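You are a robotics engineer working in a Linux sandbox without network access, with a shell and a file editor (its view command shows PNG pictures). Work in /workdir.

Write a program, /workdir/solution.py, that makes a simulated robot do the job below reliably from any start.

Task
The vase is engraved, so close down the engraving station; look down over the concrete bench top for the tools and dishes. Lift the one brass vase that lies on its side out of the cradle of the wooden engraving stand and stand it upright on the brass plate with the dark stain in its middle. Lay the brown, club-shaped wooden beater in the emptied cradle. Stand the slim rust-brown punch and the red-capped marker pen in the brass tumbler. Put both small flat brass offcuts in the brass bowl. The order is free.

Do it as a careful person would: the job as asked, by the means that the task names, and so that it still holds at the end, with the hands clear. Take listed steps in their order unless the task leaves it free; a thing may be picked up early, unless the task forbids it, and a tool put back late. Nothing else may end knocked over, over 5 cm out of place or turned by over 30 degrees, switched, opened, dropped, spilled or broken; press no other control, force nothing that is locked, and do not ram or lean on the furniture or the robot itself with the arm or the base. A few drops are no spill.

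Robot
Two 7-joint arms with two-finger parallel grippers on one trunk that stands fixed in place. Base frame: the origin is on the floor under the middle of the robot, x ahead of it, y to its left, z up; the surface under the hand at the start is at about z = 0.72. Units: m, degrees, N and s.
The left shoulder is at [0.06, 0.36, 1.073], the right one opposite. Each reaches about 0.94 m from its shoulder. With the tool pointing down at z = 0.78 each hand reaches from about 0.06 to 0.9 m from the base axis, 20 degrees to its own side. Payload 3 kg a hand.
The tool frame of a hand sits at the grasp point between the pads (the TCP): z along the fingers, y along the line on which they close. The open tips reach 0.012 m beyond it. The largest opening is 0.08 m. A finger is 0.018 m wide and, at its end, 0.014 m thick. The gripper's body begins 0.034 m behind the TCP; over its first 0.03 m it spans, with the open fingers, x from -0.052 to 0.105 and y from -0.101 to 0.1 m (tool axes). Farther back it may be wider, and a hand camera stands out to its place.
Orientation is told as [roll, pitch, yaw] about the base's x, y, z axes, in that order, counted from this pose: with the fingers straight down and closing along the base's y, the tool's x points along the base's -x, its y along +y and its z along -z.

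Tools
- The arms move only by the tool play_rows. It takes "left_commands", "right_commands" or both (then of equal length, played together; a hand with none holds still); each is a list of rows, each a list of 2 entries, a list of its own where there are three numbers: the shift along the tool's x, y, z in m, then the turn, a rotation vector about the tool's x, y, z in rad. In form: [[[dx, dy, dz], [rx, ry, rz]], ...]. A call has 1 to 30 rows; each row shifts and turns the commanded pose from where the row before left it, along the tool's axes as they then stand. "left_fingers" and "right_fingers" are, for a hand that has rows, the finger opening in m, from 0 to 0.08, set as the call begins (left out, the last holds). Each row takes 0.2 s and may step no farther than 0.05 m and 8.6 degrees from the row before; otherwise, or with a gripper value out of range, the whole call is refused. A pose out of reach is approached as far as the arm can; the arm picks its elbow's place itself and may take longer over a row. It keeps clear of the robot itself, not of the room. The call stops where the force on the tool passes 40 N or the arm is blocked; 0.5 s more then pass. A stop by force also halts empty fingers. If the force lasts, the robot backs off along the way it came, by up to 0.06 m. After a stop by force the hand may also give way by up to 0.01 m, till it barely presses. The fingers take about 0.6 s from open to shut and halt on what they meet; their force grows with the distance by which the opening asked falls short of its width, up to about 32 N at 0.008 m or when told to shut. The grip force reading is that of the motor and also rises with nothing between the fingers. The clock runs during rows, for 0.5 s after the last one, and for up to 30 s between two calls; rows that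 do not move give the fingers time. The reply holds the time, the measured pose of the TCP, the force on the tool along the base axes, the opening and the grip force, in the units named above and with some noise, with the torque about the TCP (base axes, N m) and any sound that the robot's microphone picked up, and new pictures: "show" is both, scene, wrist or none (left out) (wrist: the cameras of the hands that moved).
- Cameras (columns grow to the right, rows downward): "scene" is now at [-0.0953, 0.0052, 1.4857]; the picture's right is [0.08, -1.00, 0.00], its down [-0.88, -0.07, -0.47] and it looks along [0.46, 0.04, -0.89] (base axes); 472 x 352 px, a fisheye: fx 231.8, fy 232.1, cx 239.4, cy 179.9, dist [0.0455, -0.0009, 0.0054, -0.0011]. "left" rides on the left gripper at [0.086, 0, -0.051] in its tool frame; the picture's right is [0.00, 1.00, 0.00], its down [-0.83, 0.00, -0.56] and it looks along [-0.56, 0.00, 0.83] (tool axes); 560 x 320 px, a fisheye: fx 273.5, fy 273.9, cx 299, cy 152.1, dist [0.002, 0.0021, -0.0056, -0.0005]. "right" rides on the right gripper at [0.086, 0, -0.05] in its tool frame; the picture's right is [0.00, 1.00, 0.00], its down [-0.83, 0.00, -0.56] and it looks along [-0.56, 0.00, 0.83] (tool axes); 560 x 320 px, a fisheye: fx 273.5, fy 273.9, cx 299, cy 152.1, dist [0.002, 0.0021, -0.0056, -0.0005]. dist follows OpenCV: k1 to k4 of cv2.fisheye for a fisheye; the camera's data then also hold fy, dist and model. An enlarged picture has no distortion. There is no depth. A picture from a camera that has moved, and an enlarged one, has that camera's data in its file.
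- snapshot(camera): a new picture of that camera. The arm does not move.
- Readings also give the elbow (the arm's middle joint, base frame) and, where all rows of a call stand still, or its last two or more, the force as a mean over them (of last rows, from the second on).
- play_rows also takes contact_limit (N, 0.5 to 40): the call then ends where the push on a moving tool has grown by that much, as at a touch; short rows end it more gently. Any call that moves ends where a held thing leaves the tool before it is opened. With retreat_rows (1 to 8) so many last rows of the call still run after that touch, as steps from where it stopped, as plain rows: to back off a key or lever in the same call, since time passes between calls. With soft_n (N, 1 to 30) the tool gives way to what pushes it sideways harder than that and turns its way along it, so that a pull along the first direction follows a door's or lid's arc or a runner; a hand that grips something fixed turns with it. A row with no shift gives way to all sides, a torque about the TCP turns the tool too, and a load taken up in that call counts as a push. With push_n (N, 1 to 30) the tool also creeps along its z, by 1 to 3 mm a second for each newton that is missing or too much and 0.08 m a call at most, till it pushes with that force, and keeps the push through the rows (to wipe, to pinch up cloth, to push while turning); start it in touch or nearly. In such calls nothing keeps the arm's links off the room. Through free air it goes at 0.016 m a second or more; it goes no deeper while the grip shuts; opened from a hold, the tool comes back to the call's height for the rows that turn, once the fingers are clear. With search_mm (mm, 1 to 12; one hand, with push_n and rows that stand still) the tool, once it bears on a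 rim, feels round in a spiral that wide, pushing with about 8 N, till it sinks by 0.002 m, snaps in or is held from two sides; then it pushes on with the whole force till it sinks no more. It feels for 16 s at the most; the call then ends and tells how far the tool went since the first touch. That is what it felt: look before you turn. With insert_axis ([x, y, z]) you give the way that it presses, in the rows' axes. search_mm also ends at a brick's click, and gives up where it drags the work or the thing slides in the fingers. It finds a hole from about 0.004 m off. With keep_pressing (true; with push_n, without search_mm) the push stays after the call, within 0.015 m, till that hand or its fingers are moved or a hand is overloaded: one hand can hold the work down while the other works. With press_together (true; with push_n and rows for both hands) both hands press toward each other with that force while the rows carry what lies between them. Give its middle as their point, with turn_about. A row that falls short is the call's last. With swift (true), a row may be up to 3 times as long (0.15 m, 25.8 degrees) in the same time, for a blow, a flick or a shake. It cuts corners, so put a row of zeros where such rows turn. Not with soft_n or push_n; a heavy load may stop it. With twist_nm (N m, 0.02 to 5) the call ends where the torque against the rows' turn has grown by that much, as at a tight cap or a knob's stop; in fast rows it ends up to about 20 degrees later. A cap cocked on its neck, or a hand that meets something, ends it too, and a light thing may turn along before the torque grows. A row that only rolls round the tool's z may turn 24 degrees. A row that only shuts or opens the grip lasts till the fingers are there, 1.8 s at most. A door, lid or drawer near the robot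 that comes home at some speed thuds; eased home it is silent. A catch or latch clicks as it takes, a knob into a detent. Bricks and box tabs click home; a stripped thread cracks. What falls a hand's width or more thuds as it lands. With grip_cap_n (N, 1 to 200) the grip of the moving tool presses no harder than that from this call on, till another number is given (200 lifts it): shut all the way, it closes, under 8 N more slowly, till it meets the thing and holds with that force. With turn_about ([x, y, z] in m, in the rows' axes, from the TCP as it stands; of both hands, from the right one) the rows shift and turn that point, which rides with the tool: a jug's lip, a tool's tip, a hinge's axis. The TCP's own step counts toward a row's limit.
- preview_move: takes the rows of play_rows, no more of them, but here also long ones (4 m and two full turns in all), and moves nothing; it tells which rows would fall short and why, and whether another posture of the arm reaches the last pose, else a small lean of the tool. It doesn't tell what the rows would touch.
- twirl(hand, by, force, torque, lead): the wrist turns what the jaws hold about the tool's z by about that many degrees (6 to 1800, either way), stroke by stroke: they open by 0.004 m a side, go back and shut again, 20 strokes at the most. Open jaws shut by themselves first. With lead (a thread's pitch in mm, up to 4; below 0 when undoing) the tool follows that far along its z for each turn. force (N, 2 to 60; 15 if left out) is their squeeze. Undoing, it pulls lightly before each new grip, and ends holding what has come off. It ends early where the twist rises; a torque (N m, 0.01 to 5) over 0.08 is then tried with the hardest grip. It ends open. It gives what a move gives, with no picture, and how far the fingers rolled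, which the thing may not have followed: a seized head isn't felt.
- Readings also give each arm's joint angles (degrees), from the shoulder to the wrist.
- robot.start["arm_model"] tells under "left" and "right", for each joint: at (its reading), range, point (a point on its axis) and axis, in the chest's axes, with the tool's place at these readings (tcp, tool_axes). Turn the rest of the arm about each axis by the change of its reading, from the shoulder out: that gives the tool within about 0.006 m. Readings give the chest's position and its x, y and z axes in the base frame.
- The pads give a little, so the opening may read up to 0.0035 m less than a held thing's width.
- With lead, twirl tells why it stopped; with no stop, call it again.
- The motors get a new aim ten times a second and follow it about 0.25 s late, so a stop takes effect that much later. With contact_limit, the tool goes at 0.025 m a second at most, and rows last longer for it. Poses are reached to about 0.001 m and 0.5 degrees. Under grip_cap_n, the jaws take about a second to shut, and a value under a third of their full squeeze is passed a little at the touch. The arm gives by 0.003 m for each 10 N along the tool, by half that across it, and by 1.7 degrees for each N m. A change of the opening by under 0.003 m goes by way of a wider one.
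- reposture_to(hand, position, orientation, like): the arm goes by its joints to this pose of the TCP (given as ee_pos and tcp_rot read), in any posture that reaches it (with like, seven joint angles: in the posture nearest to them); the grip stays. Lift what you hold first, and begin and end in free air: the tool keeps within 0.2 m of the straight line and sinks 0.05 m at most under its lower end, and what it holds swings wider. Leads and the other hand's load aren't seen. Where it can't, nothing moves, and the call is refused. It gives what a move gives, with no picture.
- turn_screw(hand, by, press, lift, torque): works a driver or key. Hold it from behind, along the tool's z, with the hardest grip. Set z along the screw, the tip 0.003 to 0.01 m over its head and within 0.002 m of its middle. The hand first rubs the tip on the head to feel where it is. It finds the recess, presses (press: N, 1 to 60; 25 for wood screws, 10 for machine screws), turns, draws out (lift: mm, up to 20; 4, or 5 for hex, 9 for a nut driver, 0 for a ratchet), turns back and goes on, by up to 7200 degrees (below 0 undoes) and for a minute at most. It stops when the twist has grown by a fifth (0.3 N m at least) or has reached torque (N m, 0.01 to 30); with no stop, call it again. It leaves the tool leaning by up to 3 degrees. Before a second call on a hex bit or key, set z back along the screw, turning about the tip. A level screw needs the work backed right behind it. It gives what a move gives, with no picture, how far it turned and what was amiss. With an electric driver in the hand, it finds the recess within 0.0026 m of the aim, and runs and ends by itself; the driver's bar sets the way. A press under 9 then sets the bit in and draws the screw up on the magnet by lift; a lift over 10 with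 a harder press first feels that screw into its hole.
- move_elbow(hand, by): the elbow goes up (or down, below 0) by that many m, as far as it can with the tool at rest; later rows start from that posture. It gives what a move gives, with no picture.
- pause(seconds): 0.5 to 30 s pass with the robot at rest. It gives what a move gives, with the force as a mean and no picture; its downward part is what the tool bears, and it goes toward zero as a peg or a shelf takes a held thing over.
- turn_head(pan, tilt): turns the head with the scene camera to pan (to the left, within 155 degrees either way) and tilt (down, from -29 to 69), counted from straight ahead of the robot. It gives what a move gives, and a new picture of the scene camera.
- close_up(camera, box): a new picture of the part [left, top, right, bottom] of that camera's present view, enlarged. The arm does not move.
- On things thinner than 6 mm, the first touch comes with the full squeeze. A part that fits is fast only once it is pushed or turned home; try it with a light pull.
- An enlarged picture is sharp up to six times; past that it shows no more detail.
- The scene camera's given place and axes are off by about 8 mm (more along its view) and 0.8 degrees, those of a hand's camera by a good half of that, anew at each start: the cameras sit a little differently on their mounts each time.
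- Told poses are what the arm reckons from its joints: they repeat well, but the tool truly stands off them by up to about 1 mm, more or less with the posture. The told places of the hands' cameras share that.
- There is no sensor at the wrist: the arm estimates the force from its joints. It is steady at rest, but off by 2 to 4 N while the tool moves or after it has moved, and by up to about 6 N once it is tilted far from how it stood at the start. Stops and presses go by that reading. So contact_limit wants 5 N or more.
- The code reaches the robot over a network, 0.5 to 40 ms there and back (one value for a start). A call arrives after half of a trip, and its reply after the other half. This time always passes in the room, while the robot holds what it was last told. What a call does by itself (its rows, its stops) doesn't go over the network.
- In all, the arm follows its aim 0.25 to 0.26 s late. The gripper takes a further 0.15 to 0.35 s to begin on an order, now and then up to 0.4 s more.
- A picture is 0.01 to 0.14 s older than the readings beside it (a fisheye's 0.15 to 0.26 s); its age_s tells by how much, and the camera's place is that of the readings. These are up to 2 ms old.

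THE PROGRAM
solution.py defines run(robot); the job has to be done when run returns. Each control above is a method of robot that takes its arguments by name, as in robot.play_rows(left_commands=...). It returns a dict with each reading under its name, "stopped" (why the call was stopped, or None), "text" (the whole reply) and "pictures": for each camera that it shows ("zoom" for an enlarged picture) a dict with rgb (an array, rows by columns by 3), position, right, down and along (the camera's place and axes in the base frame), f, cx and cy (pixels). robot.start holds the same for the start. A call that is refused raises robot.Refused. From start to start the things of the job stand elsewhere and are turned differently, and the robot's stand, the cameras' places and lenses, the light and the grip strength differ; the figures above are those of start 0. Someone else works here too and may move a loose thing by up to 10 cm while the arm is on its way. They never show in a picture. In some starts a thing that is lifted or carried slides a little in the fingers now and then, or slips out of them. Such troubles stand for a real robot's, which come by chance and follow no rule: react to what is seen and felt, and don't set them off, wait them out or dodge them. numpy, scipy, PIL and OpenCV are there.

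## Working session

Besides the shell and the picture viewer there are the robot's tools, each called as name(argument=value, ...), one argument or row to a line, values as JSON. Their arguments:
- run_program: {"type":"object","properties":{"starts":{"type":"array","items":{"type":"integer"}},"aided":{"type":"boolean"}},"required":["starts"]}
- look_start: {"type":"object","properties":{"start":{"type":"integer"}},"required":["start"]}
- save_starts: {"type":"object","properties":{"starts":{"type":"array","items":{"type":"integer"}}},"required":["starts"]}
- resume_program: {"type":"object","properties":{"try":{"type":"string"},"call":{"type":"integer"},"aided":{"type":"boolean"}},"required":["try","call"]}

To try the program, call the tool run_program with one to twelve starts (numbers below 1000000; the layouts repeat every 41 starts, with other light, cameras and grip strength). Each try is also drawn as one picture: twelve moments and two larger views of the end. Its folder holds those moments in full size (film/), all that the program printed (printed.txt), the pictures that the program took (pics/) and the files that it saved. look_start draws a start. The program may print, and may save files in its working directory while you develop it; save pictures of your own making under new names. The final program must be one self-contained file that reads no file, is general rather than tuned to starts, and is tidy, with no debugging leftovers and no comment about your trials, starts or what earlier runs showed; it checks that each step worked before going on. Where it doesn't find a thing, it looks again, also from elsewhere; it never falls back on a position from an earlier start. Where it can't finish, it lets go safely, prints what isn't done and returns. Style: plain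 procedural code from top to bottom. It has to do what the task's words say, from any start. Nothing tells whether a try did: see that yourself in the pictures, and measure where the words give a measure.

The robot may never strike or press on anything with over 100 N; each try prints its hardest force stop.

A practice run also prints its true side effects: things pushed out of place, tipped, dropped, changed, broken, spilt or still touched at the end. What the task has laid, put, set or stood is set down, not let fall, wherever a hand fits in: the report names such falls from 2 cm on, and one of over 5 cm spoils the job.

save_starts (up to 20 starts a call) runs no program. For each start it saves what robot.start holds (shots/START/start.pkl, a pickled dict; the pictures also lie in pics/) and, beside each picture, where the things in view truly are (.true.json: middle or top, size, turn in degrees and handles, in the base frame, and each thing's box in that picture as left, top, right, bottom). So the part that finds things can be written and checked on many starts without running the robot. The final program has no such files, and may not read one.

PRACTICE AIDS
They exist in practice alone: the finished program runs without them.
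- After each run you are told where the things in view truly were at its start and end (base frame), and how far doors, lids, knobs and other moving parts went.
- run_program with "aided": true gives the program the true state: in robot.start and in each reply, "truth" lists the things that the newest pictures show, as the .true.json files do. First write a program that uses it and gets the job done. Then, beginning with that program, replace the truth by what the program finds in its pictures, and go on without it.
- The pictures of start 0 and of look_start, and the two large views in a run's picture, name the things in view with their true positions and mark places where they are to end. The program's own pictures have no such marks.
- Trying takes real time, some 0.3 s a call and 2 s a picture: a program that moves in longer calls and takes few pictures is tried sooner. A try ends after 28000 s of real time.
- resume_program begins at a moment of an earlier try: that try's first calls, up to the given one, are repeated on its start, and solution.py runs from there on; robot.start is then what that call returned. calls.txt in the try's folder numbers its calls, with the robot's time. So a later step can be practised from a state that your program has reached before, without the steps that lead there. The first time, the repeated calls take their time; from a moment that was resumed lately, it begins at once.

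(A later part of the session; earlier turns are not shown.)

run_program(
  starts=[12,27,1,3,7,19],
  aided=true,
)

```text
start 12: the program ran to its end; ended at 413 s after 227 calls; force stops 0; side effects: none; picture: runs/014_start12/film.png
truly, at the start (base frame, m): unfinished brass vase middle [0.827, 0.161, 1.067], turned -77.0 degrees; tarnished brass plate middle [0.52, -0.07, 0.73], turned -90.0 degrees; wooden beater middle [0.574, 0.389, 0.736], turned 177.0 degrees; stand cradle top [0.827, 0.16, 1.03], turned -77.0 degrees; marker pen middle [0.455, 0.275, 0.729], turned 162.0 degrees; brass tumbler middle [0.279, 0.107, 0.768], turned -83.0 degrees; engraving stand middle [0.832, 0.157, 0.889], turned -90.0 degrees; engraving punch middle [0.341, 0.108, 0.724], turned -91.0 degrees; brass offcut middle [0.294, -0.127, 0.724], turned 122.0 degrees; brass bowl middle [0.329, -0.279, 0.745], turned 100.0 degrees; brass offcut middle [0.471, -0.322, 0.724], turned 17.0 degrees; rail nut middle [0.784, 0.08, 1.019], turned to 0.0 degrees (shut 0.0, open 1440.0)
truly, at the end (base frame, m): unfinished brass vase middle [0.515, -0.074, 0.875], turned 49.0 degrees; tarnished brass plate middle [0.52, -0.07, 0.73], turned -90.0 degrees; wooden beater middle [0.813, 0.156, 1.064], turned -166.0 degrees; stand cradle top [0.827, 0.16, 1.03], turned -77.0 degrees; marker pen middle [0.29, 0.11, 0.791], turned 143.0 degrees; brass tumbler middle [0.279, 0.107, 0.768], turned -83.0 degrees; engraving stand middle [0.832, 0.157, 0.889], turned -90.0 degrees; brass offcut middle [0.327, -0.281, 0.74], turned 42.0 degrees; brass bowl middle [0.329, -0.279, 0.745], turned 100.0 degrees; finished brass vase middle [0.487, 0.681, 0.878], turned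 -65.0 degrees
truly, parts that move: rail nut turns from 0 (shut) to 1440 (open) degrees: 0 at the start, 0 to 0 on the way, 0 at the end; washer slides from 0 (shut) to 6 (open) mm: -0 at the start, -0 to -0 on the way, -0 at the end; rail nut turns from 0 (shut) to 1440 (open) degrees: 0 at the start, 0 to 0 on the way, 0 at the end; rail nut turns from 0 (shut) to 1440 (open) degrees: 0 at the start, 0 to 0 on the way, 0 at the end; rail nut turns from 0 (shut) to 1440 (open) degrees: 0 at the start, 0 to 0 on the way, 0 at the end
10 survey vase:1 crad:1 plat:3 bowl:2 tumb:1 beat:3 pen:2 firs:1 seco:2 punc:2 
10 > first offcut left  2.1 [-6, 15, 0, 1] real 122
82 > second offcut left  1.2 [5, -9, 0, 1] real 228
124 > punch right  2.1 [-48, 42, 0, 1] real 307
191 > pen right  0.9 [50, -19, 0, -1] real 438
246 > vase left  3.0 [-43, 25, 0, 1] real 585
319 > beater left  3.3 [-31, 15, 0, -1] real 780
332 > beater left  4.2 [-7, -19, 0, -1] real 814
383 hold beater 5->7 dp 3 0.037
395 in_place beater True 11 ([0.813, 0.156, 1.064], 9)
413 survey vase:0 crad:1 plat:2 bowl:1 tumb:2 beat:4 pen:3 firs:1 seco:1 punc:1 
413 real 1051 6

start 27: the program ran to its end; ended at 787 s after 361 calls; force stops 0; side effects: none; picture: runs/014_start27/film.png
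truly, at the start (base frame, m): unfinished brass vase middle [0.777, 0.31, 1.067], turned -77.0 degrees; tarnished brass plate middle [0.532, 0.054, 0.73], turned 170.0 degrees; wooden beater middle [0.492, 0.335, 0.736], turned -81.0 degrees; stand cradle top [0.777, 0.31, 1.03], turned -77.0 degrees; marker pen middle [0.334, 0.435, 0.729], turned 6.0 degrees; brass tumbler middle [0.394, 0.35, 0.768], turned -94.0 degrees; engraving stand middle [0.782, 0.307, 0.889], turned -90.0 degrees; engraving punch middle [0.291, 0.257, 0.724], turned -91.0 degrees; brass offcut middle [0.227, 0.142, 0.724], turned -88.0 degrees; brass bowl middle [0.253, -0.062, 0.745], turned -119.0 degrees; brass offcut middle [0.297, -0.28, 0.724], turned 146.0 degrees; rail nut middle [0.734, 0.23, 1.019], turned to 0.0 degrees (shut 0.0, open 1440.0)
truly, at the end (base frame, m): unfinished brass vase middle [0.531, 0.054, 0.875], turned -161.0 degrees; tarnished brass plate middle [0.532, 0.054, 0.73], turned 170.0 degrees; wooden beater middle [0.772, 0.308, 1.062], turned -167.0 degrees; stand cradle top [0.777, 0.309, 1.03], turned -77.0 degrees; marker pen middle [0.396, 0.329, 0.792], turned -84.0 degrees; brass tumbler middle [0.394, 0.35, 0.768], turned -94.0 degrees; engraving stand middle [0.782, 0.306, 0.889], turned -90.0 degrees; brass offcut middle [0.252, -0.062, 0.74], turned -97.0 degrees; brass bowl middle [0.253, -0.062, 0.745], turned -119.0 degrees; brass offcut middle [0.254, -0.063, 0.732], turned -74.0 degrees
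truly, parts that move: rail nut turns from 0 (shut) to 1440 (open) degrees: 0 at the start, 0 to 0 on the way, 0 at the end; washer slides from 0 (shut) to 6 (open) mm: -0 at the start, -0 to -0 on the way, -0 at the end; rail nut turns from 0 (shut) to 1440 (open) degrees: 0 at the start, 0 to 0 on the way, 0 at the end; rail nut turns from 0 (shut) to 1440 (open) degrees: 0 at the start, 0 to 0 on the way, 0 at the end; rail nut turns from 0 (shut) to 1440 (open) degrees: 0 at the start, 0 to 0 on the way, 0 at the end
10 survey vase:3 crad:3 plat:3 bowl:2 tumb:1 beat:3 pen:1 firs:3 seco:3 punc:1 
10 > first offcut left  1.1 [5, -12, 0, -1] real 130
82 > second offcut right  1.5 [-3, -1, 0, -1] real 237
131 > punch right SPOT 1.6 [8, -3, 0, 1] real 329
186 > punch right  1.3 [-49, 17, 0, 1] real 435
241 > pen left SPOT 7.0 [-1, 17, 0, 1] real 610
345 > pen right  1.0 [-49, 29, 0, 1] real 836
386 STOP stopped (right hand): the held thing left the tool; the commanded pose is now the measured
386 !! stopped (right hand): the held thing left the tool; the commanded pose is now the measured one
386 !! the pen slipped out of the fingers
404 survey vase:2 crad:3 plat:3 bowl:2 tumb:1 beat:2 firs:3 seco:1 punc:1 pen:2 
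404 > pen right  1.8 [53, -20, 0, -1] real 1001
485 > vase left  4.0 [-43, 25, 0, 1] real 1110
609 survey vase:1 crad:3 plat:3 bowl:2 tumb:1 beat:2 firs:3 seco:1 punc:1 pen:3 
609 > beater left SPOT 11.6 [-96, 33, 0, 1] real 1386
701 > beater left  5.8 [40, -26, 0, -1] real 1507
758 hold beater 6->7 dp 0 0.031
787 survey vase:2 crad:3 plat:3 bowl:2 tumb:1 beat:8 firs:3 seco:1 punc:1 pen:2 
787 real 1678 6

start 1: the program ran to its end; ended at 481 s after 254 calls; force stops 0; side effects: none; picture: runs/014_start1/film.png
truly, at the start (base frame, m): unfinished brass vase middle [0.827, 0.261, 1.067], turned -77.0 degrees; tarnished brass plate middle [0.566, -0.034, 0.73], turned -15.0 degrees; wooden beater middle [0.538, 0.457, 0.736], turned 161.0 degrees; stand cradle top [0.827, 0.26, 1.03], turned -77.0 degrees; marker pen middle [0.281, 0.222, 0.729], turned -76.0 degrees; brass tumbler middle [0.45, 0.314, 0.768], turned 121.0 degrees; engraving stand middle [0.832, 0.257, 0.889], turned -90.0 degrees; engraving punch middle [0.341, 0.208, 0.724], turned -91.0 degrees; brass offcut middle [0.346, -0.034, 0.724], turned 170.0 degrees; brass bowl middle [0.301, -0.172, 0.745], turned 68.0 degrees; brass offcut middle [0.449, -0.331, 0.724], turned -79.0 degrees; rail nut middle [0.784, 0.18, 1.019], turned to 0.0 degrees (shut 0.0, open 1440.0)
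truly, at the end (base frame, m): unfinished brass vase middle [0.567, -0.036, 0.875], turned -179.0 degrees; tarnished brass plate middle [0.566, -0.034, 0.73], turned -15.0 degrees; wooden beater middle [0.815, 0.256, 1.063], turned -166.0 degrees; stand cradle top [0.827, 0.26, 1.03], turned -77.0 degrees; marker pen middle [0.446, 0.333, 0.792], turned 95.0 degrees; brass tumbler middle [0.45, 0.314, 0.768], turned 121.0 degrees; engraving stand middle [0.832, 0.257, 0.889], turned -90.0 degrees; brass offcut middle [0.301, -0.177, 0.738], turned 87.0 degrees; brass bowl middle [0.301, -0.172, 0.745], turned 68.0 degrees
truly, parts that move: rail nut turns from 0 (shut) to 1440 (open) degrees: 0 at the start, 0 to 0 on the way, 0 at the end; washer slides from 0 (shut) to 6 (open) mm: -0 at the start, -0 to -0 on the way, -0 at the end; rail nut turns from 0 (shut) to 1440 (open) degrees: 0 at the start, 0 to 0 on the way, 0 at the end; rail nut turns from 0 (shut) to 1440 (open) degrees: 0 at the start, 0 to 0 on the way, 0 at the end
10 survey vase:5 crad:5 plat:4 bowl:2 tumb:3 beat:6 pen:2 firs:3 seco:2 punc:4 
10 > first offcut left  1.3 [5, -13, 0, 1] real 131
83 > second offcut left  2.7 [-12, 13, 26, 1] real 233
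128 > punch right SPOT 1.4 [0, -8, 0, 1] real 318
188 > punch left  1.9 [-48, 28, 0, 1] real 421
246 > pen right  1.3 [51, -26, 0, -1] real 543
319 > vase left  3.9 [-43, 25, 0, 1] real 727
394 > beater left  3.1 [3, -16, 0, 1] real 919
481 survey vase:3 crad:5 plat:2 bowl:1 tumb:0 beat:7 pen:2 firs:3 seco:5 punc:4 
481 real 1118 6

start 3: the program ran to its end; ended at 470 s after 253 calls; force stops 0; side effects: none; picture: runs/014_start3/film.png
truly, at the start (base frame, m): unfinished brass vase middle [0.777, 0.11, 1.067], turned -77.0 degrees; tarnished brass plate middle [0.5, -0.161, 0.73], turned 175.0 degrees; wooden beater middle [0.43, 0.29, 0.736], turned 0.0 degrees; stand cradle top [0.777, 0.11, 1.03], turned -77.0 degrees; marker pen middle [0.2, 0.155, 0.729], turned -89.0 degrees; brass tumbler middle [0.376, 0.097, 0.768], turned -166.0 degrees; engraving stand middle [0.782, 0.107, 0.889], turned -90.0 degrees; engraving punch middle [0.291, 0.057, 0.724], turned -91.0 degrees; brass offcut middle [0.398, -0.334, 0.724], turned 93.0 degrees; brass bowl middle [0.241, -0.256, 0.745], turned 11.0 degrees; brass offcut middle [0.37, -0.442, 0.724], turned 78.0 degrees; rail nut middle [0.734, 0.03, 1.019], turned to 0.0 degrees (shut 0.0, open 1440.0)
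truly, at the end (base frame, m): unfinished brass vase middle [0.497, -0.158, 0.875], turned -108.0 degrees; tarnished brass plate middle [0.5, -0.161, 0.73], turned 175.0 degrees; wooden beater middle [0.772, 0.107, 1.061], turned 12.0 degrees; stand cradle top [0.777, 0.11, 1.03], turned -77.0 degrees; marker pen middle [0.382, 0.088, 0.791], turned -102.0 degrees; brass tumbler middle [0.376, 0.097, 0.768], turned -166.0 degrees; engraving stand middle [0.782, 0.107, 0.889], turned -90.0 degrees; engraving punch middle [0.367, 0.113, 0.78], turned -61.0 degrees; brass offcut middle [0.239, -0.258, 0.739], turned 50.0 degrees; brass bowl middle [0.241, -0.256, 0.745], turned 11.0 degrees; brass offcut middle [0.243, -0.254, 0.731], turned 33.0 degrees; finished brass vase middle [0.437, 0.631, 0.878], turned -65.0 degrees
truly, parts that move: rail nut turns from 0 (shut) to 1440 (open) degrees: 0 at the start, 0 to 0 on the way, 0 at the end; washer slides from 0 (shut) to 6 (open) mm: -0 at the start, -0 to -0 on the way, -0 at the end; rail nut turns from 0 (shut) to 1440 (open) degrees: 0 at the start, 0 to 0 on the way, 0 at the end; rail nut turns from 0 (shut) to 1440 (open) degrees: 0 at the start, 0 to 0 on the way, 0 at the end
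9 survey vase:1 crad:1 plat:1 bowl:1 tumb:0 beat:2 pen:2 firs:1 seco:1 punc:1 
9 > first offcut left  3.9 [14, -32, 0, -1] real 97
87 > second offcut left  1.5 [-3, -2, 0, 1] real 211
126 > punch left SPOT 1.7 [13, -20, 0, -1] real 281
179 > punch right  1.6 [-47, 28, 0, 1] real 379
240 > pen left  2.0 [51, -32, 0, -1] real 515
313 > vase right  1.5 [-43, 25, 0, 1] real 693
384 > beater right  1.3 [-34, 28, 0, 1] real 873
470 survey vase:2 crad:1 plat:2 bowl:1 tumb:1 beat:3 pen:3 firs:3 seco:3 punc:2 
470 real 1066 6

start 7: the program ran to its end; ended at 414 s after 223 calls; force stops 0; side effects: none; picture: runs/014_start7/film.png
truly, at the start (base frame, m): unfinished brass vase middle [0.777, 0.111, 1.067], turned -77.0 degrees; tarnished brass plate middle [0.47, -0.12, 0.73], turned -90.0 degrees; wooden beater middle [0.452, 0.318, 0.736], turned -170.0 degrees; stand cradle top [0.777, 0.11, 1.03], turned -77.0 degrees; marker pen middle [0.259, 0.194, 0.729], turned 49.0 degrees; brass tumbler middle [0.367, 0.05, 0.768], turned -18.0 degrees; engraving stand middle [0.782, 0.107, 0.889], turned -90.0 degrees; engraving punch middle [0.291, 0.058, 0.724], turned -91.0 degrees; brass offcut middle [0.453, -0.275, 0.724], turned -43.0 degrees; brass bowl middle [0.35, -0.483, 0.745], turned -58.0 degrees; brass offcut middle [0.432, -0.349, 0.724], turned 103.0 degrees; rail nut middle [0.734, 0.03, 1.019], turned to 0.0 degrees (shut 0.0, open 1440.0)
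truly, at the end (base frame, m): unfinished brass vase middle [0.469, -0.116, 0.875], turned -106.0 degrees; tarnished brass plate middle [0.47, -0.12, 0.73], turned -90.0 degrees; wooden beater middle [0.756, 0.105, 1.065], turned -167.0 degrees; stand cradle top [0.777, 0.11, 1.03], turned -77.0 degrees; marker pen middle [0.375, 0.031, 0.792], turned 112.0 degrees; brass tumbler middle [0.367, 0.05, 0.768], turned -18.0 degrees; engraving stand middle [0.782, 0.107, 0.889], turned -90.0 degrees; engraving punch middle [0.356, 0.065, 0.78], turned -57.0 degrees; brass offcut middle [0.354, -0.481, 0.739], turned -7.0 degrees; brass bowl middle [0.35, -0.483, 0.745], turned -58.0 degrees; brass offcut middle [0.349, -0.481, 0.732], turned 135.0 degrees; finished brass vase middle [0.437, 0.631, 0.878], turned -65.0 degrees
truly, parts that move: rail nut turns from 0 (shut) to 1440 (open) degrees: 0 at the start, 0 to 0 on the way, 0 at the end; washer slides from 0 (shut) to 6 (open) mm: -0 at the start, -0 to -0 on the way, -0 at the end; rail nut turns from 0 (shut) to 1440 (open) degrees: 0 at the start, 0 to 0 on the way, 0 at the end; rail nut turns from 0 (shut) to 1440 (open) degrees: 0 at the start, 0 to 0 on the way, 0 at the end; rail nut turns from 0 (shut) to 1440 (open) degrees: 0 at the start, 0 to 0 on the way, 0 at the end; rail nut turns from 0 (shut) to 1440 (open) degrees: 0 at the start, 0 to 0 on the way, 0 at the end
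10 survey vase:4 crad:4 plat:2 bowl:4 tumb:2 beat:3 pen:0 firs:4 seco:5 punc:1 
10 > first offcut right  3.0 [3, 8, 0, -1] real 126
79 > second offcut right  1.6 [-3, 9, 0, -1] real 224
119 > punch right  1.9 [-48, 25, 0, 1] real 299
182 > pen right  1.3 [-54, 15, 0, -1] real 422
248 > vase right  1.7 [-43, 25, 0, 1] real 585
321 > beater right  2.0 [-32, 24, 0, 1] real 765
337 > beater right  2.6 [8, -28, 0, -1] real 801
396 in_place beater True 10 ([0.756, 0.105, 1.065], 9)
414 survey vase:3 crad:4 plat:2 bowl:3 tumb:1 beat:3 pen:1 firs:2 seco:4 punc:3 
414 real 1030 6

start 19: the program ran to its end; ended at 422 s after 223 calls; force stops 0; side effects: none; picture: runs/014_start19/film.png
truly, at the start (base frame, m): unfinished brass vase middle [0.827, 0.16, 1.067], turned -77.0 degrees; tarnished brass plate middle [0.52, -0.07, 0.73], turned -90.0 degrees; wooden beater middle [0.531, 0.36, 0.736], turned 172.0 degrees; stand cradle top [0.827, 0.16, 1.03], turned -77.0 degrees; marker pen middle [0.435, 0.11, 0.729], turned 136.0 degrees; brass tumbler middle [0.427, 0.254, 0.768], turned 46.0 degrees; engraving stand middle [0.832, 0.157, 0.889], turned -90.0 degrees; engraving punch middle [0.341, 0.107, 0.724], turned -91.0 degrees; brass offcut middle [0.273, -0.095, 0.724], turned -51.0 degrees; brass bowl middle [0.394, -0.273, 0.745], turned -68.0 degrees; brass offcut middle [0.398, -0.423, 0.724], turned 178.0 degrees; rail nut middle [0.784, 0.08, 1.019], turned to 0.0 degrees (shut 0.0, open 1440.0)
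truly, at the end (base frame, m): unfinished brass vase middle [0.517, -0.07, 0.875], turned 54.0 degrees; tarnished brass plate middle [0.52, -0.07, 0.73], turned -90.0 degrees; wooden beater middle [0.83, 0.161, 1.06], turned -167.0 degrees; stand cradle top [0.827, 0.16, 1.03], turned -77.0 degrees; marker pen middle [0.432, 0.233, 0.792], turned 106.0 degrees; brass tumbler middle [0.427, 0.254, 0.768], turned 46.0 degrees; engraving stand middle [0.832, 0.157, 0.889], turned -90.0 degrees; brass bowl middle [0.394, -0.273, 0.745], turned -68.0 degrees; brass offcut middle [0.389, -0.274, 0.736], turned -178.0 degrees; finished brass vase middle [0.487, 0.681, 0.878], turned -65.0 degrees
truly, parts that move: rail nut turns from 0 (shut) to 1440 (open) degrees: 0 at the start, 0 to 0 on the way, 0 at the end; washer slides from 0 (shut) to 6 (open) mm: -0 at the start, -0 to -0 on the way, 0 at the end; rail nut turns from 0 (shut) to 1440 (open) degrees: 0 at the start, 0 to 0 on the way, 0 at the end; rail nut turns from 0 (shut) to 1440 (open) degrees: 0 at the start, 0 to 0 on the way, 0 at the end
10 survey vase:2 crad:2 plat:1 bowl:1 tumb:2 beat:3 pen:1 firs:1 seco:1 punc:2 
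10 > first offcut left  1.3 [-1, 1, 0, 1] real 101
86 > second offcut right  3.1 [6, -30, -21, -1] real 210
131 > punch right  3.0 [-48, 8, 0, 1] real 293
186 > pen right  1.5 [-49, 16, 0, -1] real 400
254 > vase left  3.6 [-43, 25, 0, 1] real 572
332 > beater left  4.7 [-25, -27, 0, -1] real 776
422 survey vase:2 crad:2 plat:2 bowl:0 tumb:1 beat:1 pen:3 firs:6 seco:5 punc:2 
422 real 1021 6
```

```bash
cd /workdir && wc -l src/*.py dev/*.py && cat src/1_head.py src/2_arm.py src/3_cam.py
```

```text
   26 src/1_head.py
  156 src/2_arm.py
  123 src/3_cam.py
  280 src/4_find.py
  291 src/5_plan.py
  105 src/6_move.py
  144 src/7_look.py
  164 src/8_job.py
   55 dev/base.py
   17 dev/e1.py
   22 dev/e2.py
   42 dev/e3.py
   23 dev/e4.py
   26 dev/e5.py
   71 dev/log1.py
   58 dev/truth1.py
 1603 total
"""Close down the engraving station."""
import itertools

import cv2
import numpy as np
from scipy.ndimage import distance_transform_edt
from scipy.optimize import least_squares
from scipy.spatial import cKDTree
from scipy.spatial.transform import Rotation

SIDE = {'left': 1, 'right': -1}
UP = np.array([0.0, 0.0, 1.0])
BENCH = 0.72

now = {}
arms = {}
lenses = {}
mounts = {}
textures = []
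ties = []
concrete = {}
things = {}
rests = {}
done = []
unsure = set()
dice = np.random.default_rng(0)


# ---------------------------------------------------------------- kinematics

def turned(axes, angles):
    return Rotation.from_euler(axes, angles, degrees=True).as_matrix()


def tool_axes(yaw, pitch):
    """Tool axes as columns, with the closing line level. Pitch turns about that line and lifts the camera."""
    angles = np.stack(np.broadcast_arrays(yaw, pitch + 180.0), -1)
    return turned('ZY', angles.reshape(-1, 2)).reshape(angles.shape[:-1] + (3, 3))


def frames(poses):
    """TCP and tool axes of poses, each given as (x, y, z, yaw, pitch)."""
    return poses[..., :3], tool_axes(poses[..., 3], poses[..., 4])


def wrap(angle, period=360):
    return (angle + period / 2) % period - period / 2


def read_arms(start):
    """Keep each arm's joint axes in the base frame."""
    chest, axes = np.array(start['chest position']), np.array(start['chest axes'])
    for hand, model in start['arm_model'].items():
        axis = np.array(model['axis']) @ axes
        axis /= np.linalg.norm(axis, axis=1, keepdims=True)
        arms[hand] = dict(
            at=np.array(model['at']), range=np.array(model['range']), axis=axis,
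            cross=np.array([np.cross(np.eye(3), a) for a in axis]),
            point=np.array(model['point']) @ axes + chest, tcp=np.array(model['tcp']) @ axes + chest,
            tool=Rotation.from_matrix((np.array(model['tool_axes']) @ axes).T).as_matrix())


def forward(hand, q):
    """TCP, tool axes, joint axes and joint points for rows of joint angles."""
    arm = arms[hand]
    angle = np.radians(np.atleast_2d(q) - arm['at'])[:, :, None, None]
    turns = np.eye(3) + np.sin(angle) * arm['cross'] + (1 - np.cos(angle)) * (arm['cross'] @ arm['cross'])
    R, p, axes, points = np.tile(np.eye(3), (len(angle), 1, 1)), 0.0, [], []
    for j in range(7):
        axes.append(R @ arm['axis'][j])
        points.append(R @ arm['point'][j] + p)
        R = R @ turns[:, j]
        p = points[j] - R @ arm['point'][j]
    return R @ arm['tcp'] + p, R @ arm['tool'], np.stack(axes, 1), np.stack(points, 1)


def nudge(hand, q, p, R, urge):
    """The least step of the joints toward poses, plus what of the urge leaves the tool still; and the miss before it."""
    tcp, tool, axes, points = forward(hand, q)
    miss = np.c_[p - tcp, 0.25 * Rotation.from_matrix(R @ np.swapaxes(tool, 1, 2)).as_rotvec()]
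    effect = np.concatenate([np.cross(axes, tcp[:, None] - points), 0.25 * axes], 2)
    rest = miss - np.einsum('nji,nj->ni', effect, urge)
    pull = np.linalg.solve(np.swapaxes(effect, 1, 2) @ effect + 1e-4 * np.eye(6), rest[..., None])
    step = np.degrees(urge + (effect @ pull)[..., 0])
    step /= np.maximum(np.abs(step).max(1, keepdims=True) / 20, 1)
    return np.clip(q + step, *arms[hand]['range'].T), np.linalg.norm(miss, axis=1)


def solve(hand, poses):
    """Joint angles for poses, each from another random posture; and how far each misses."""
    x, y, _ = (poses[:, :3] - arms[hand]['point'][1]).T
    bearing = np.degrees(np.arctan2(y, x))
    swivel, twist = dice.uniform(-1, 1, (2, len(poses))) * dice.uniform(0, 1, len(poses)) ** 0.5 * [[100], [150]]
    q = np.tile([0.0, 30, 0, 100, 0, 70, 0], (len(poses), 1))
    q[:, 0], q[:, 2], q[:, 4] = swivel - SIDE[hand] * bearing, -swivel, twist
    q[:, 6] = wrap(SIDE[hand] * (poses[:, 3] - bearing) - twist + 45) - 45
    low, high = arms[hand]['range'].T
    p, R = frames(poses)
    for gain in [0.1] * 22 + [0] * 4:
        q, miss = nudge(hand, q, p, R, -gain * ((2 * q - low - high) / (high - low)) ** 5)
    return q, miss


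def follow(hand, q, paths):
    """The joint angles that the arm takes along paths of poses when it is moved by rows; and its worst miss."""
    course, worst = [], 0
    for poses in np.swapaxes(paths, 0, 1):
        for _ in range(3):
            q, miss = nudge(hand, q, *frames(poses), 0 * q)
        course.append(q)
        worst = np.maximum(worst, miss)
    return np.stack(course, 1), worst


def levelled(hand, q):
    """The nearest joint angles at which the fingers close along a level line."""
    for _ in range(3):
        _, R, axes, _ = forward(hand, q)
        slope = np.cross(axes, R[:, None, :, 1])[..., 2]
        q = q - np.degrees(slope * R[:, 2:, 1] / ((slope ** 2).sum(1, keepdims=True) + 0.01))
    return q


def grid(xs, ys, zs):
    return np.array(list(itertools.product(xs, ys, zs)), float)


def box_points(low, high, step):
    """Points on the faces of a box."""
    points = grid(*[np.linspace(a, b, int(np.ceil((b - a) / step)) + 1) for a, b in zip(low, high)])
    return points[(np.isclose(points, low) | np.isclose(points, high)).any(1)]


def hand_balls(opening):
    """The gripper as balls (x, y, z, radius) in the tool frame."""
    half = opening / 2
    parts = [(box_points([-0.014, -0.095, -0.096], [0.014, 0.095, -0.042], 0.018), 0.008),
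             (box_points([-0.046, -0.012, -0.078], [-0.034, 0.012, -0.052], 0.014), 0.006),
             (box_points([0.080, -0.010, -0.076], [0.103, 0.010, -0.055], 0.012), 0.006),
             (grid([0.035, 0.06], [0], [-0.08]), 0.016),
             (grid([-0.005, 0.005], [-half - 0.007, half + 0.007], [0.005, -0.004]), 0.007),
             (grid([-0.005, 0.005], [-half - 0.016, half + 0.016], [-0.017, -0.028]), 0.009),
             (grid([0], [0], [-0.14, -0.175]), 0.047),
             (grid([-0.045, 0.045], [-0.045, 0.045], [-0.125]), 0.022)]
    return np.vstack([np.c_[points, np.full(len(points), radius)] for points, radius in parts])


def placed(balls, p, R):
    """Balls of a frame, in the base frame, for each pose of that frame."""
    centres = balls[:, :3] @ np.swapaxes(R, -1, -2) + p[..., None, :]
    return np.concatenate([centres, np.broadcast_to(balls[:, 3:], centres.shape[:-1] + (1,))], -1)


def link_balls(hand, q):
    """The arm from the shoulder to the wrist as balls, for rows of joint angles."""
    p, R, axes, points = forward(hand, q)
    shoulder, elbow, wrist = points[:, 1], points[:, 3], points[:, 5]
    balls = [(shoulder + (elbow - shoulder) * t, r) for t, r in ((0.25, 0.09), (0.5, 0.08), (0.75, 0.085), (1, 0.11))]
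    balls += [(elbow + (wrist - elbow) * t, 0.075) for t in (0.25, 0.45, 0.65, 0.85)]
    balls += [(wrist + axes[:, 5] * side + (elbow - wrist) * t, 0.055) for side in (-0.07, 0.07) for t in (0, 0.25)]
    balls += [(wrist, 0.062), (p - 0.21 * R[:, :, 2], 0.055), (p - 0.245 * R[:, :, 2], 0.055)]
    return np.stack([np.c_[centre, np.full(len(p), r)] for centre, r in balls], 1)


def column_balls(hand):
    """The fixed column under a shoulder."""
    return np.array([[*(arms[hand]['point'][0] - drop * UP), r]
                     for drop, r in ((0, 0.115), (0.1, 0.1), (0.19, 0.085), (0.28, 0.1))])


def joints(hand):
    return np.array(now[hand + '_joint angles'])


def pose(hand):
    return np.array(now[hand + '_ee_pos']), turned('xyz', now[hand + '_tcp_rot']) @ tool_axes(0, 0)


def body_balls(hand):
    """One whole arm with its gripper, as it stands."""
    return np.vstack([column_balls(hand), link_balls(hand, joints(hand))[0],
                      placed(hand_balls(now[hand + '_width']), *pose(hand))])


# ------------------------------------------------------------------- cameras

CAMERAS = ('scene', 'left', 'right')
PATCH, SLACK = 16, 22   # half the side of a patch of texture, and how far it is looked for, in cells


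def camera_frame(view, fix=None):
    """Place and axes (rows: right, down, along) of a view, with its mount's error taken out."""
    fix = mounts.get(view['camera'], np.zeros(6)) if fix is None else fix
    axes = np.array([view['right'], view['down'], view['along']])
    return view['position'] + fix[:3] @ axes, Rotation.from_rotvec(fix[3:]).as_matrix() @ axes


def project(view, points):
    """Pixels of base-frame points; what is behind the camera lands far outside the picture."""
    eye, axes = camera_frame(view)
    x, y, z = np.moveaxis((points - eye) @ axes.T, -1, 0)
    if 'dist' in view:
        r = np.maximum(np.hypot(x, y), 1e-9)
        angle = np.minimum(np.arctan2(r, z), 1.5)
        scale = angle * np.polyval([*view['dist'][::-1], 1], angle ** 2) / r
    else:
        scale = 1 / np.maximum(z, 0.01)
    return np.stack([view['cx'] + view['f'] * x * scale, view['cy'] + view.get('fy', view['f']) * y * scale], -1)


def make_view(picture, camera):
    """A picture with its log colours and a mask of the pixels that the robot does not cover."""
    view = dict(picture, camera=camera)
    view['log'] = np.log(picture['rgb'].astype(np.float32) + 10)
    view['free'] = np.ones(picture['rgb'].shape[:2], np.uint8)
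    eye, axes = camera_frame(view)
    balls = np.vstack([body_balls(hand) for hand in SIDE])
    balls = balls[(balls[:, :3] - eye) @ axes[2] > balls[:, 3] + 0.03]
    sight = balls[:, :3] - eye
    across = np.cross(sight, axes[1])
    around = np.linspace(0, 2 * np.pi, 12, endpoint=False)[:, None, None]
    rims = balls[:, :3] + (balls[:, 3:] + 0.003) * (
        np.cos(around) * unit(across) + np.sin(around) * unit(np.cross(sight, across)))
    for rim in np.swapaxes(project(view, rims), 0, 1):
        cv2.fillConvexPoly(view['free'], np.clip(rim, -9999, 9999).astype(np.int32), 0)
    return view


def unit(v):
    return v / np.linalg.norm(v, axis=-1, keepdims=True)


def plane_points(origin, half, step):
    """A level grid of points; columns follow x, rows follow y."""
    x, y = (np.arange(-round(h / step), round(h / step) + 1) * step for h in half)
    return origin + np.stack(np.broadcast_arrays(x[None], y[:, None], 0), -1)


def rectify(view, points):
    """The view's log colours at a grid of points, and where it sees them."""
    pixels = project(view, points).astype(np.float32)
    seen = cv2.remap(view['free'], pixels, None, cv2.INTER_NEAREST)
    return cv2.remap(view['log'], pixels, None, cv2.INTER_LINEAR, borderMode=cv2.BORDER_REPLICATE), seen > 0


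def blur(image, sigma):
    return cv2.GaussianBlur(image, (0, 0), sigma)


def texture(view):
    """The bench's fine texture as a view shows it, where whole patches of it are seen, and the rays to it."""
    points = plane_points(np.array([0.48, 0, BENCH]), (0.32, 0.75), 0.0015)
    colours, seen = rectify(view, points)
    grey = colours.mean(2)
    whole = cv2.erode(seen.astype(np.uint8), np.ones((2 * PATCH + 9,) * 2), borderValue=0)
    eye, axes = camera_frame(view)
    return view, np.clip(blur(grey, 1) - blur(grey, 5), -0.04, 0.04), whole, np.float32((points - eye) @ axes.T)


def crest(before, top, after):
    """Where the parabola through three samples peaks, from the middle one."""
    return 0.5 * (before - after) / min(before - 2 * top + after, -1e-9)


def shared_spots(one, other):
    """Pairs of rays along which two views see the same spot of texture."""
    (_, image, whole, rays), (_, other_image, other_whole, other_rays) = one, other
    edge, spots = PATCH + SLACK, []
    for r, c in itertools.product(*(range(edge, n - edge, 20) for n in image.shape)):
        if not (whole[r, c] and other_whole[r, c]):
            continue
        fit = cv2.matchTemplate(other_image[r - edge:r + edge + 1, c - edge:c + edge + 1],
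                                image[r - PATCH:r + PATCH + 1, c - PATCH:c + PATCH + 1], cv2.TM_CCOEFF_NORMED)
        row, column = np.unravel_index(fit.argmax(), fit.shape)
        rivals = cv2.circle(fit.copy(), (int(column), int(row)), 5, -1, -1)
        if fit.max() > max(0.45, rivals.max() + 0.12) and 0 < min(row, column) and max(row, column) < 2 * SLACK:
            across = column + crest(*fit[row, column - 1:column + 2]) - SLACK
            down = row + crest(*fit[row - 1:row + 2, column]) - SLACK
            steps = other_rays[[r, r + 1], [c + 1, c]] - other_rays[r, c]
            spots.append((rays[r, c], other_rays[r, c] + [across, down] @ steps))
    return np.reshape(spots, (-1, 2, 3))


def calibrate(views):
    """Find the cameras' mount errors by making these views and the first ones agree on the bench's texture."""
    for view in views:
        new = texture(view)
        ties.extend((view, old[0], shared_spots(new, old)) for old in textures)
        if len(textures) < 5:
            textures.append(new)
    spread = np.tile([0.004] * 3 + [0.007] * 3, 3)

    def on_bench(view, rays, fixes):
        eye, axes = camera_frame(view, fixes[CAMERAS.index(view['camera'])])
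        rays = rays @ axes
        return (eye + rays * (BENCH - eye[2]) / rays[:, 2:])[:, :2]

    def misfit(x):
        fixes = (x * spread).reshape(-1, 6)
        gaps = [(on_bench(a, s[:, 0], fixes) - on_bench(b, s[:, 1], fixes)).ravel() for a, b, s in ties if len(s)]
        return np.concatenate(gaps + [x * 0.0006]) / 0.0006

    x = least_squares(misfit, np.zeros(len(spread)), loss='soft_l1').x
    mounts.update(zip(CAMERAS, (least_squares(misfit, x, loss='cauchy').x * spread).reshape(-1, 6)))
    return misfit(x)
```

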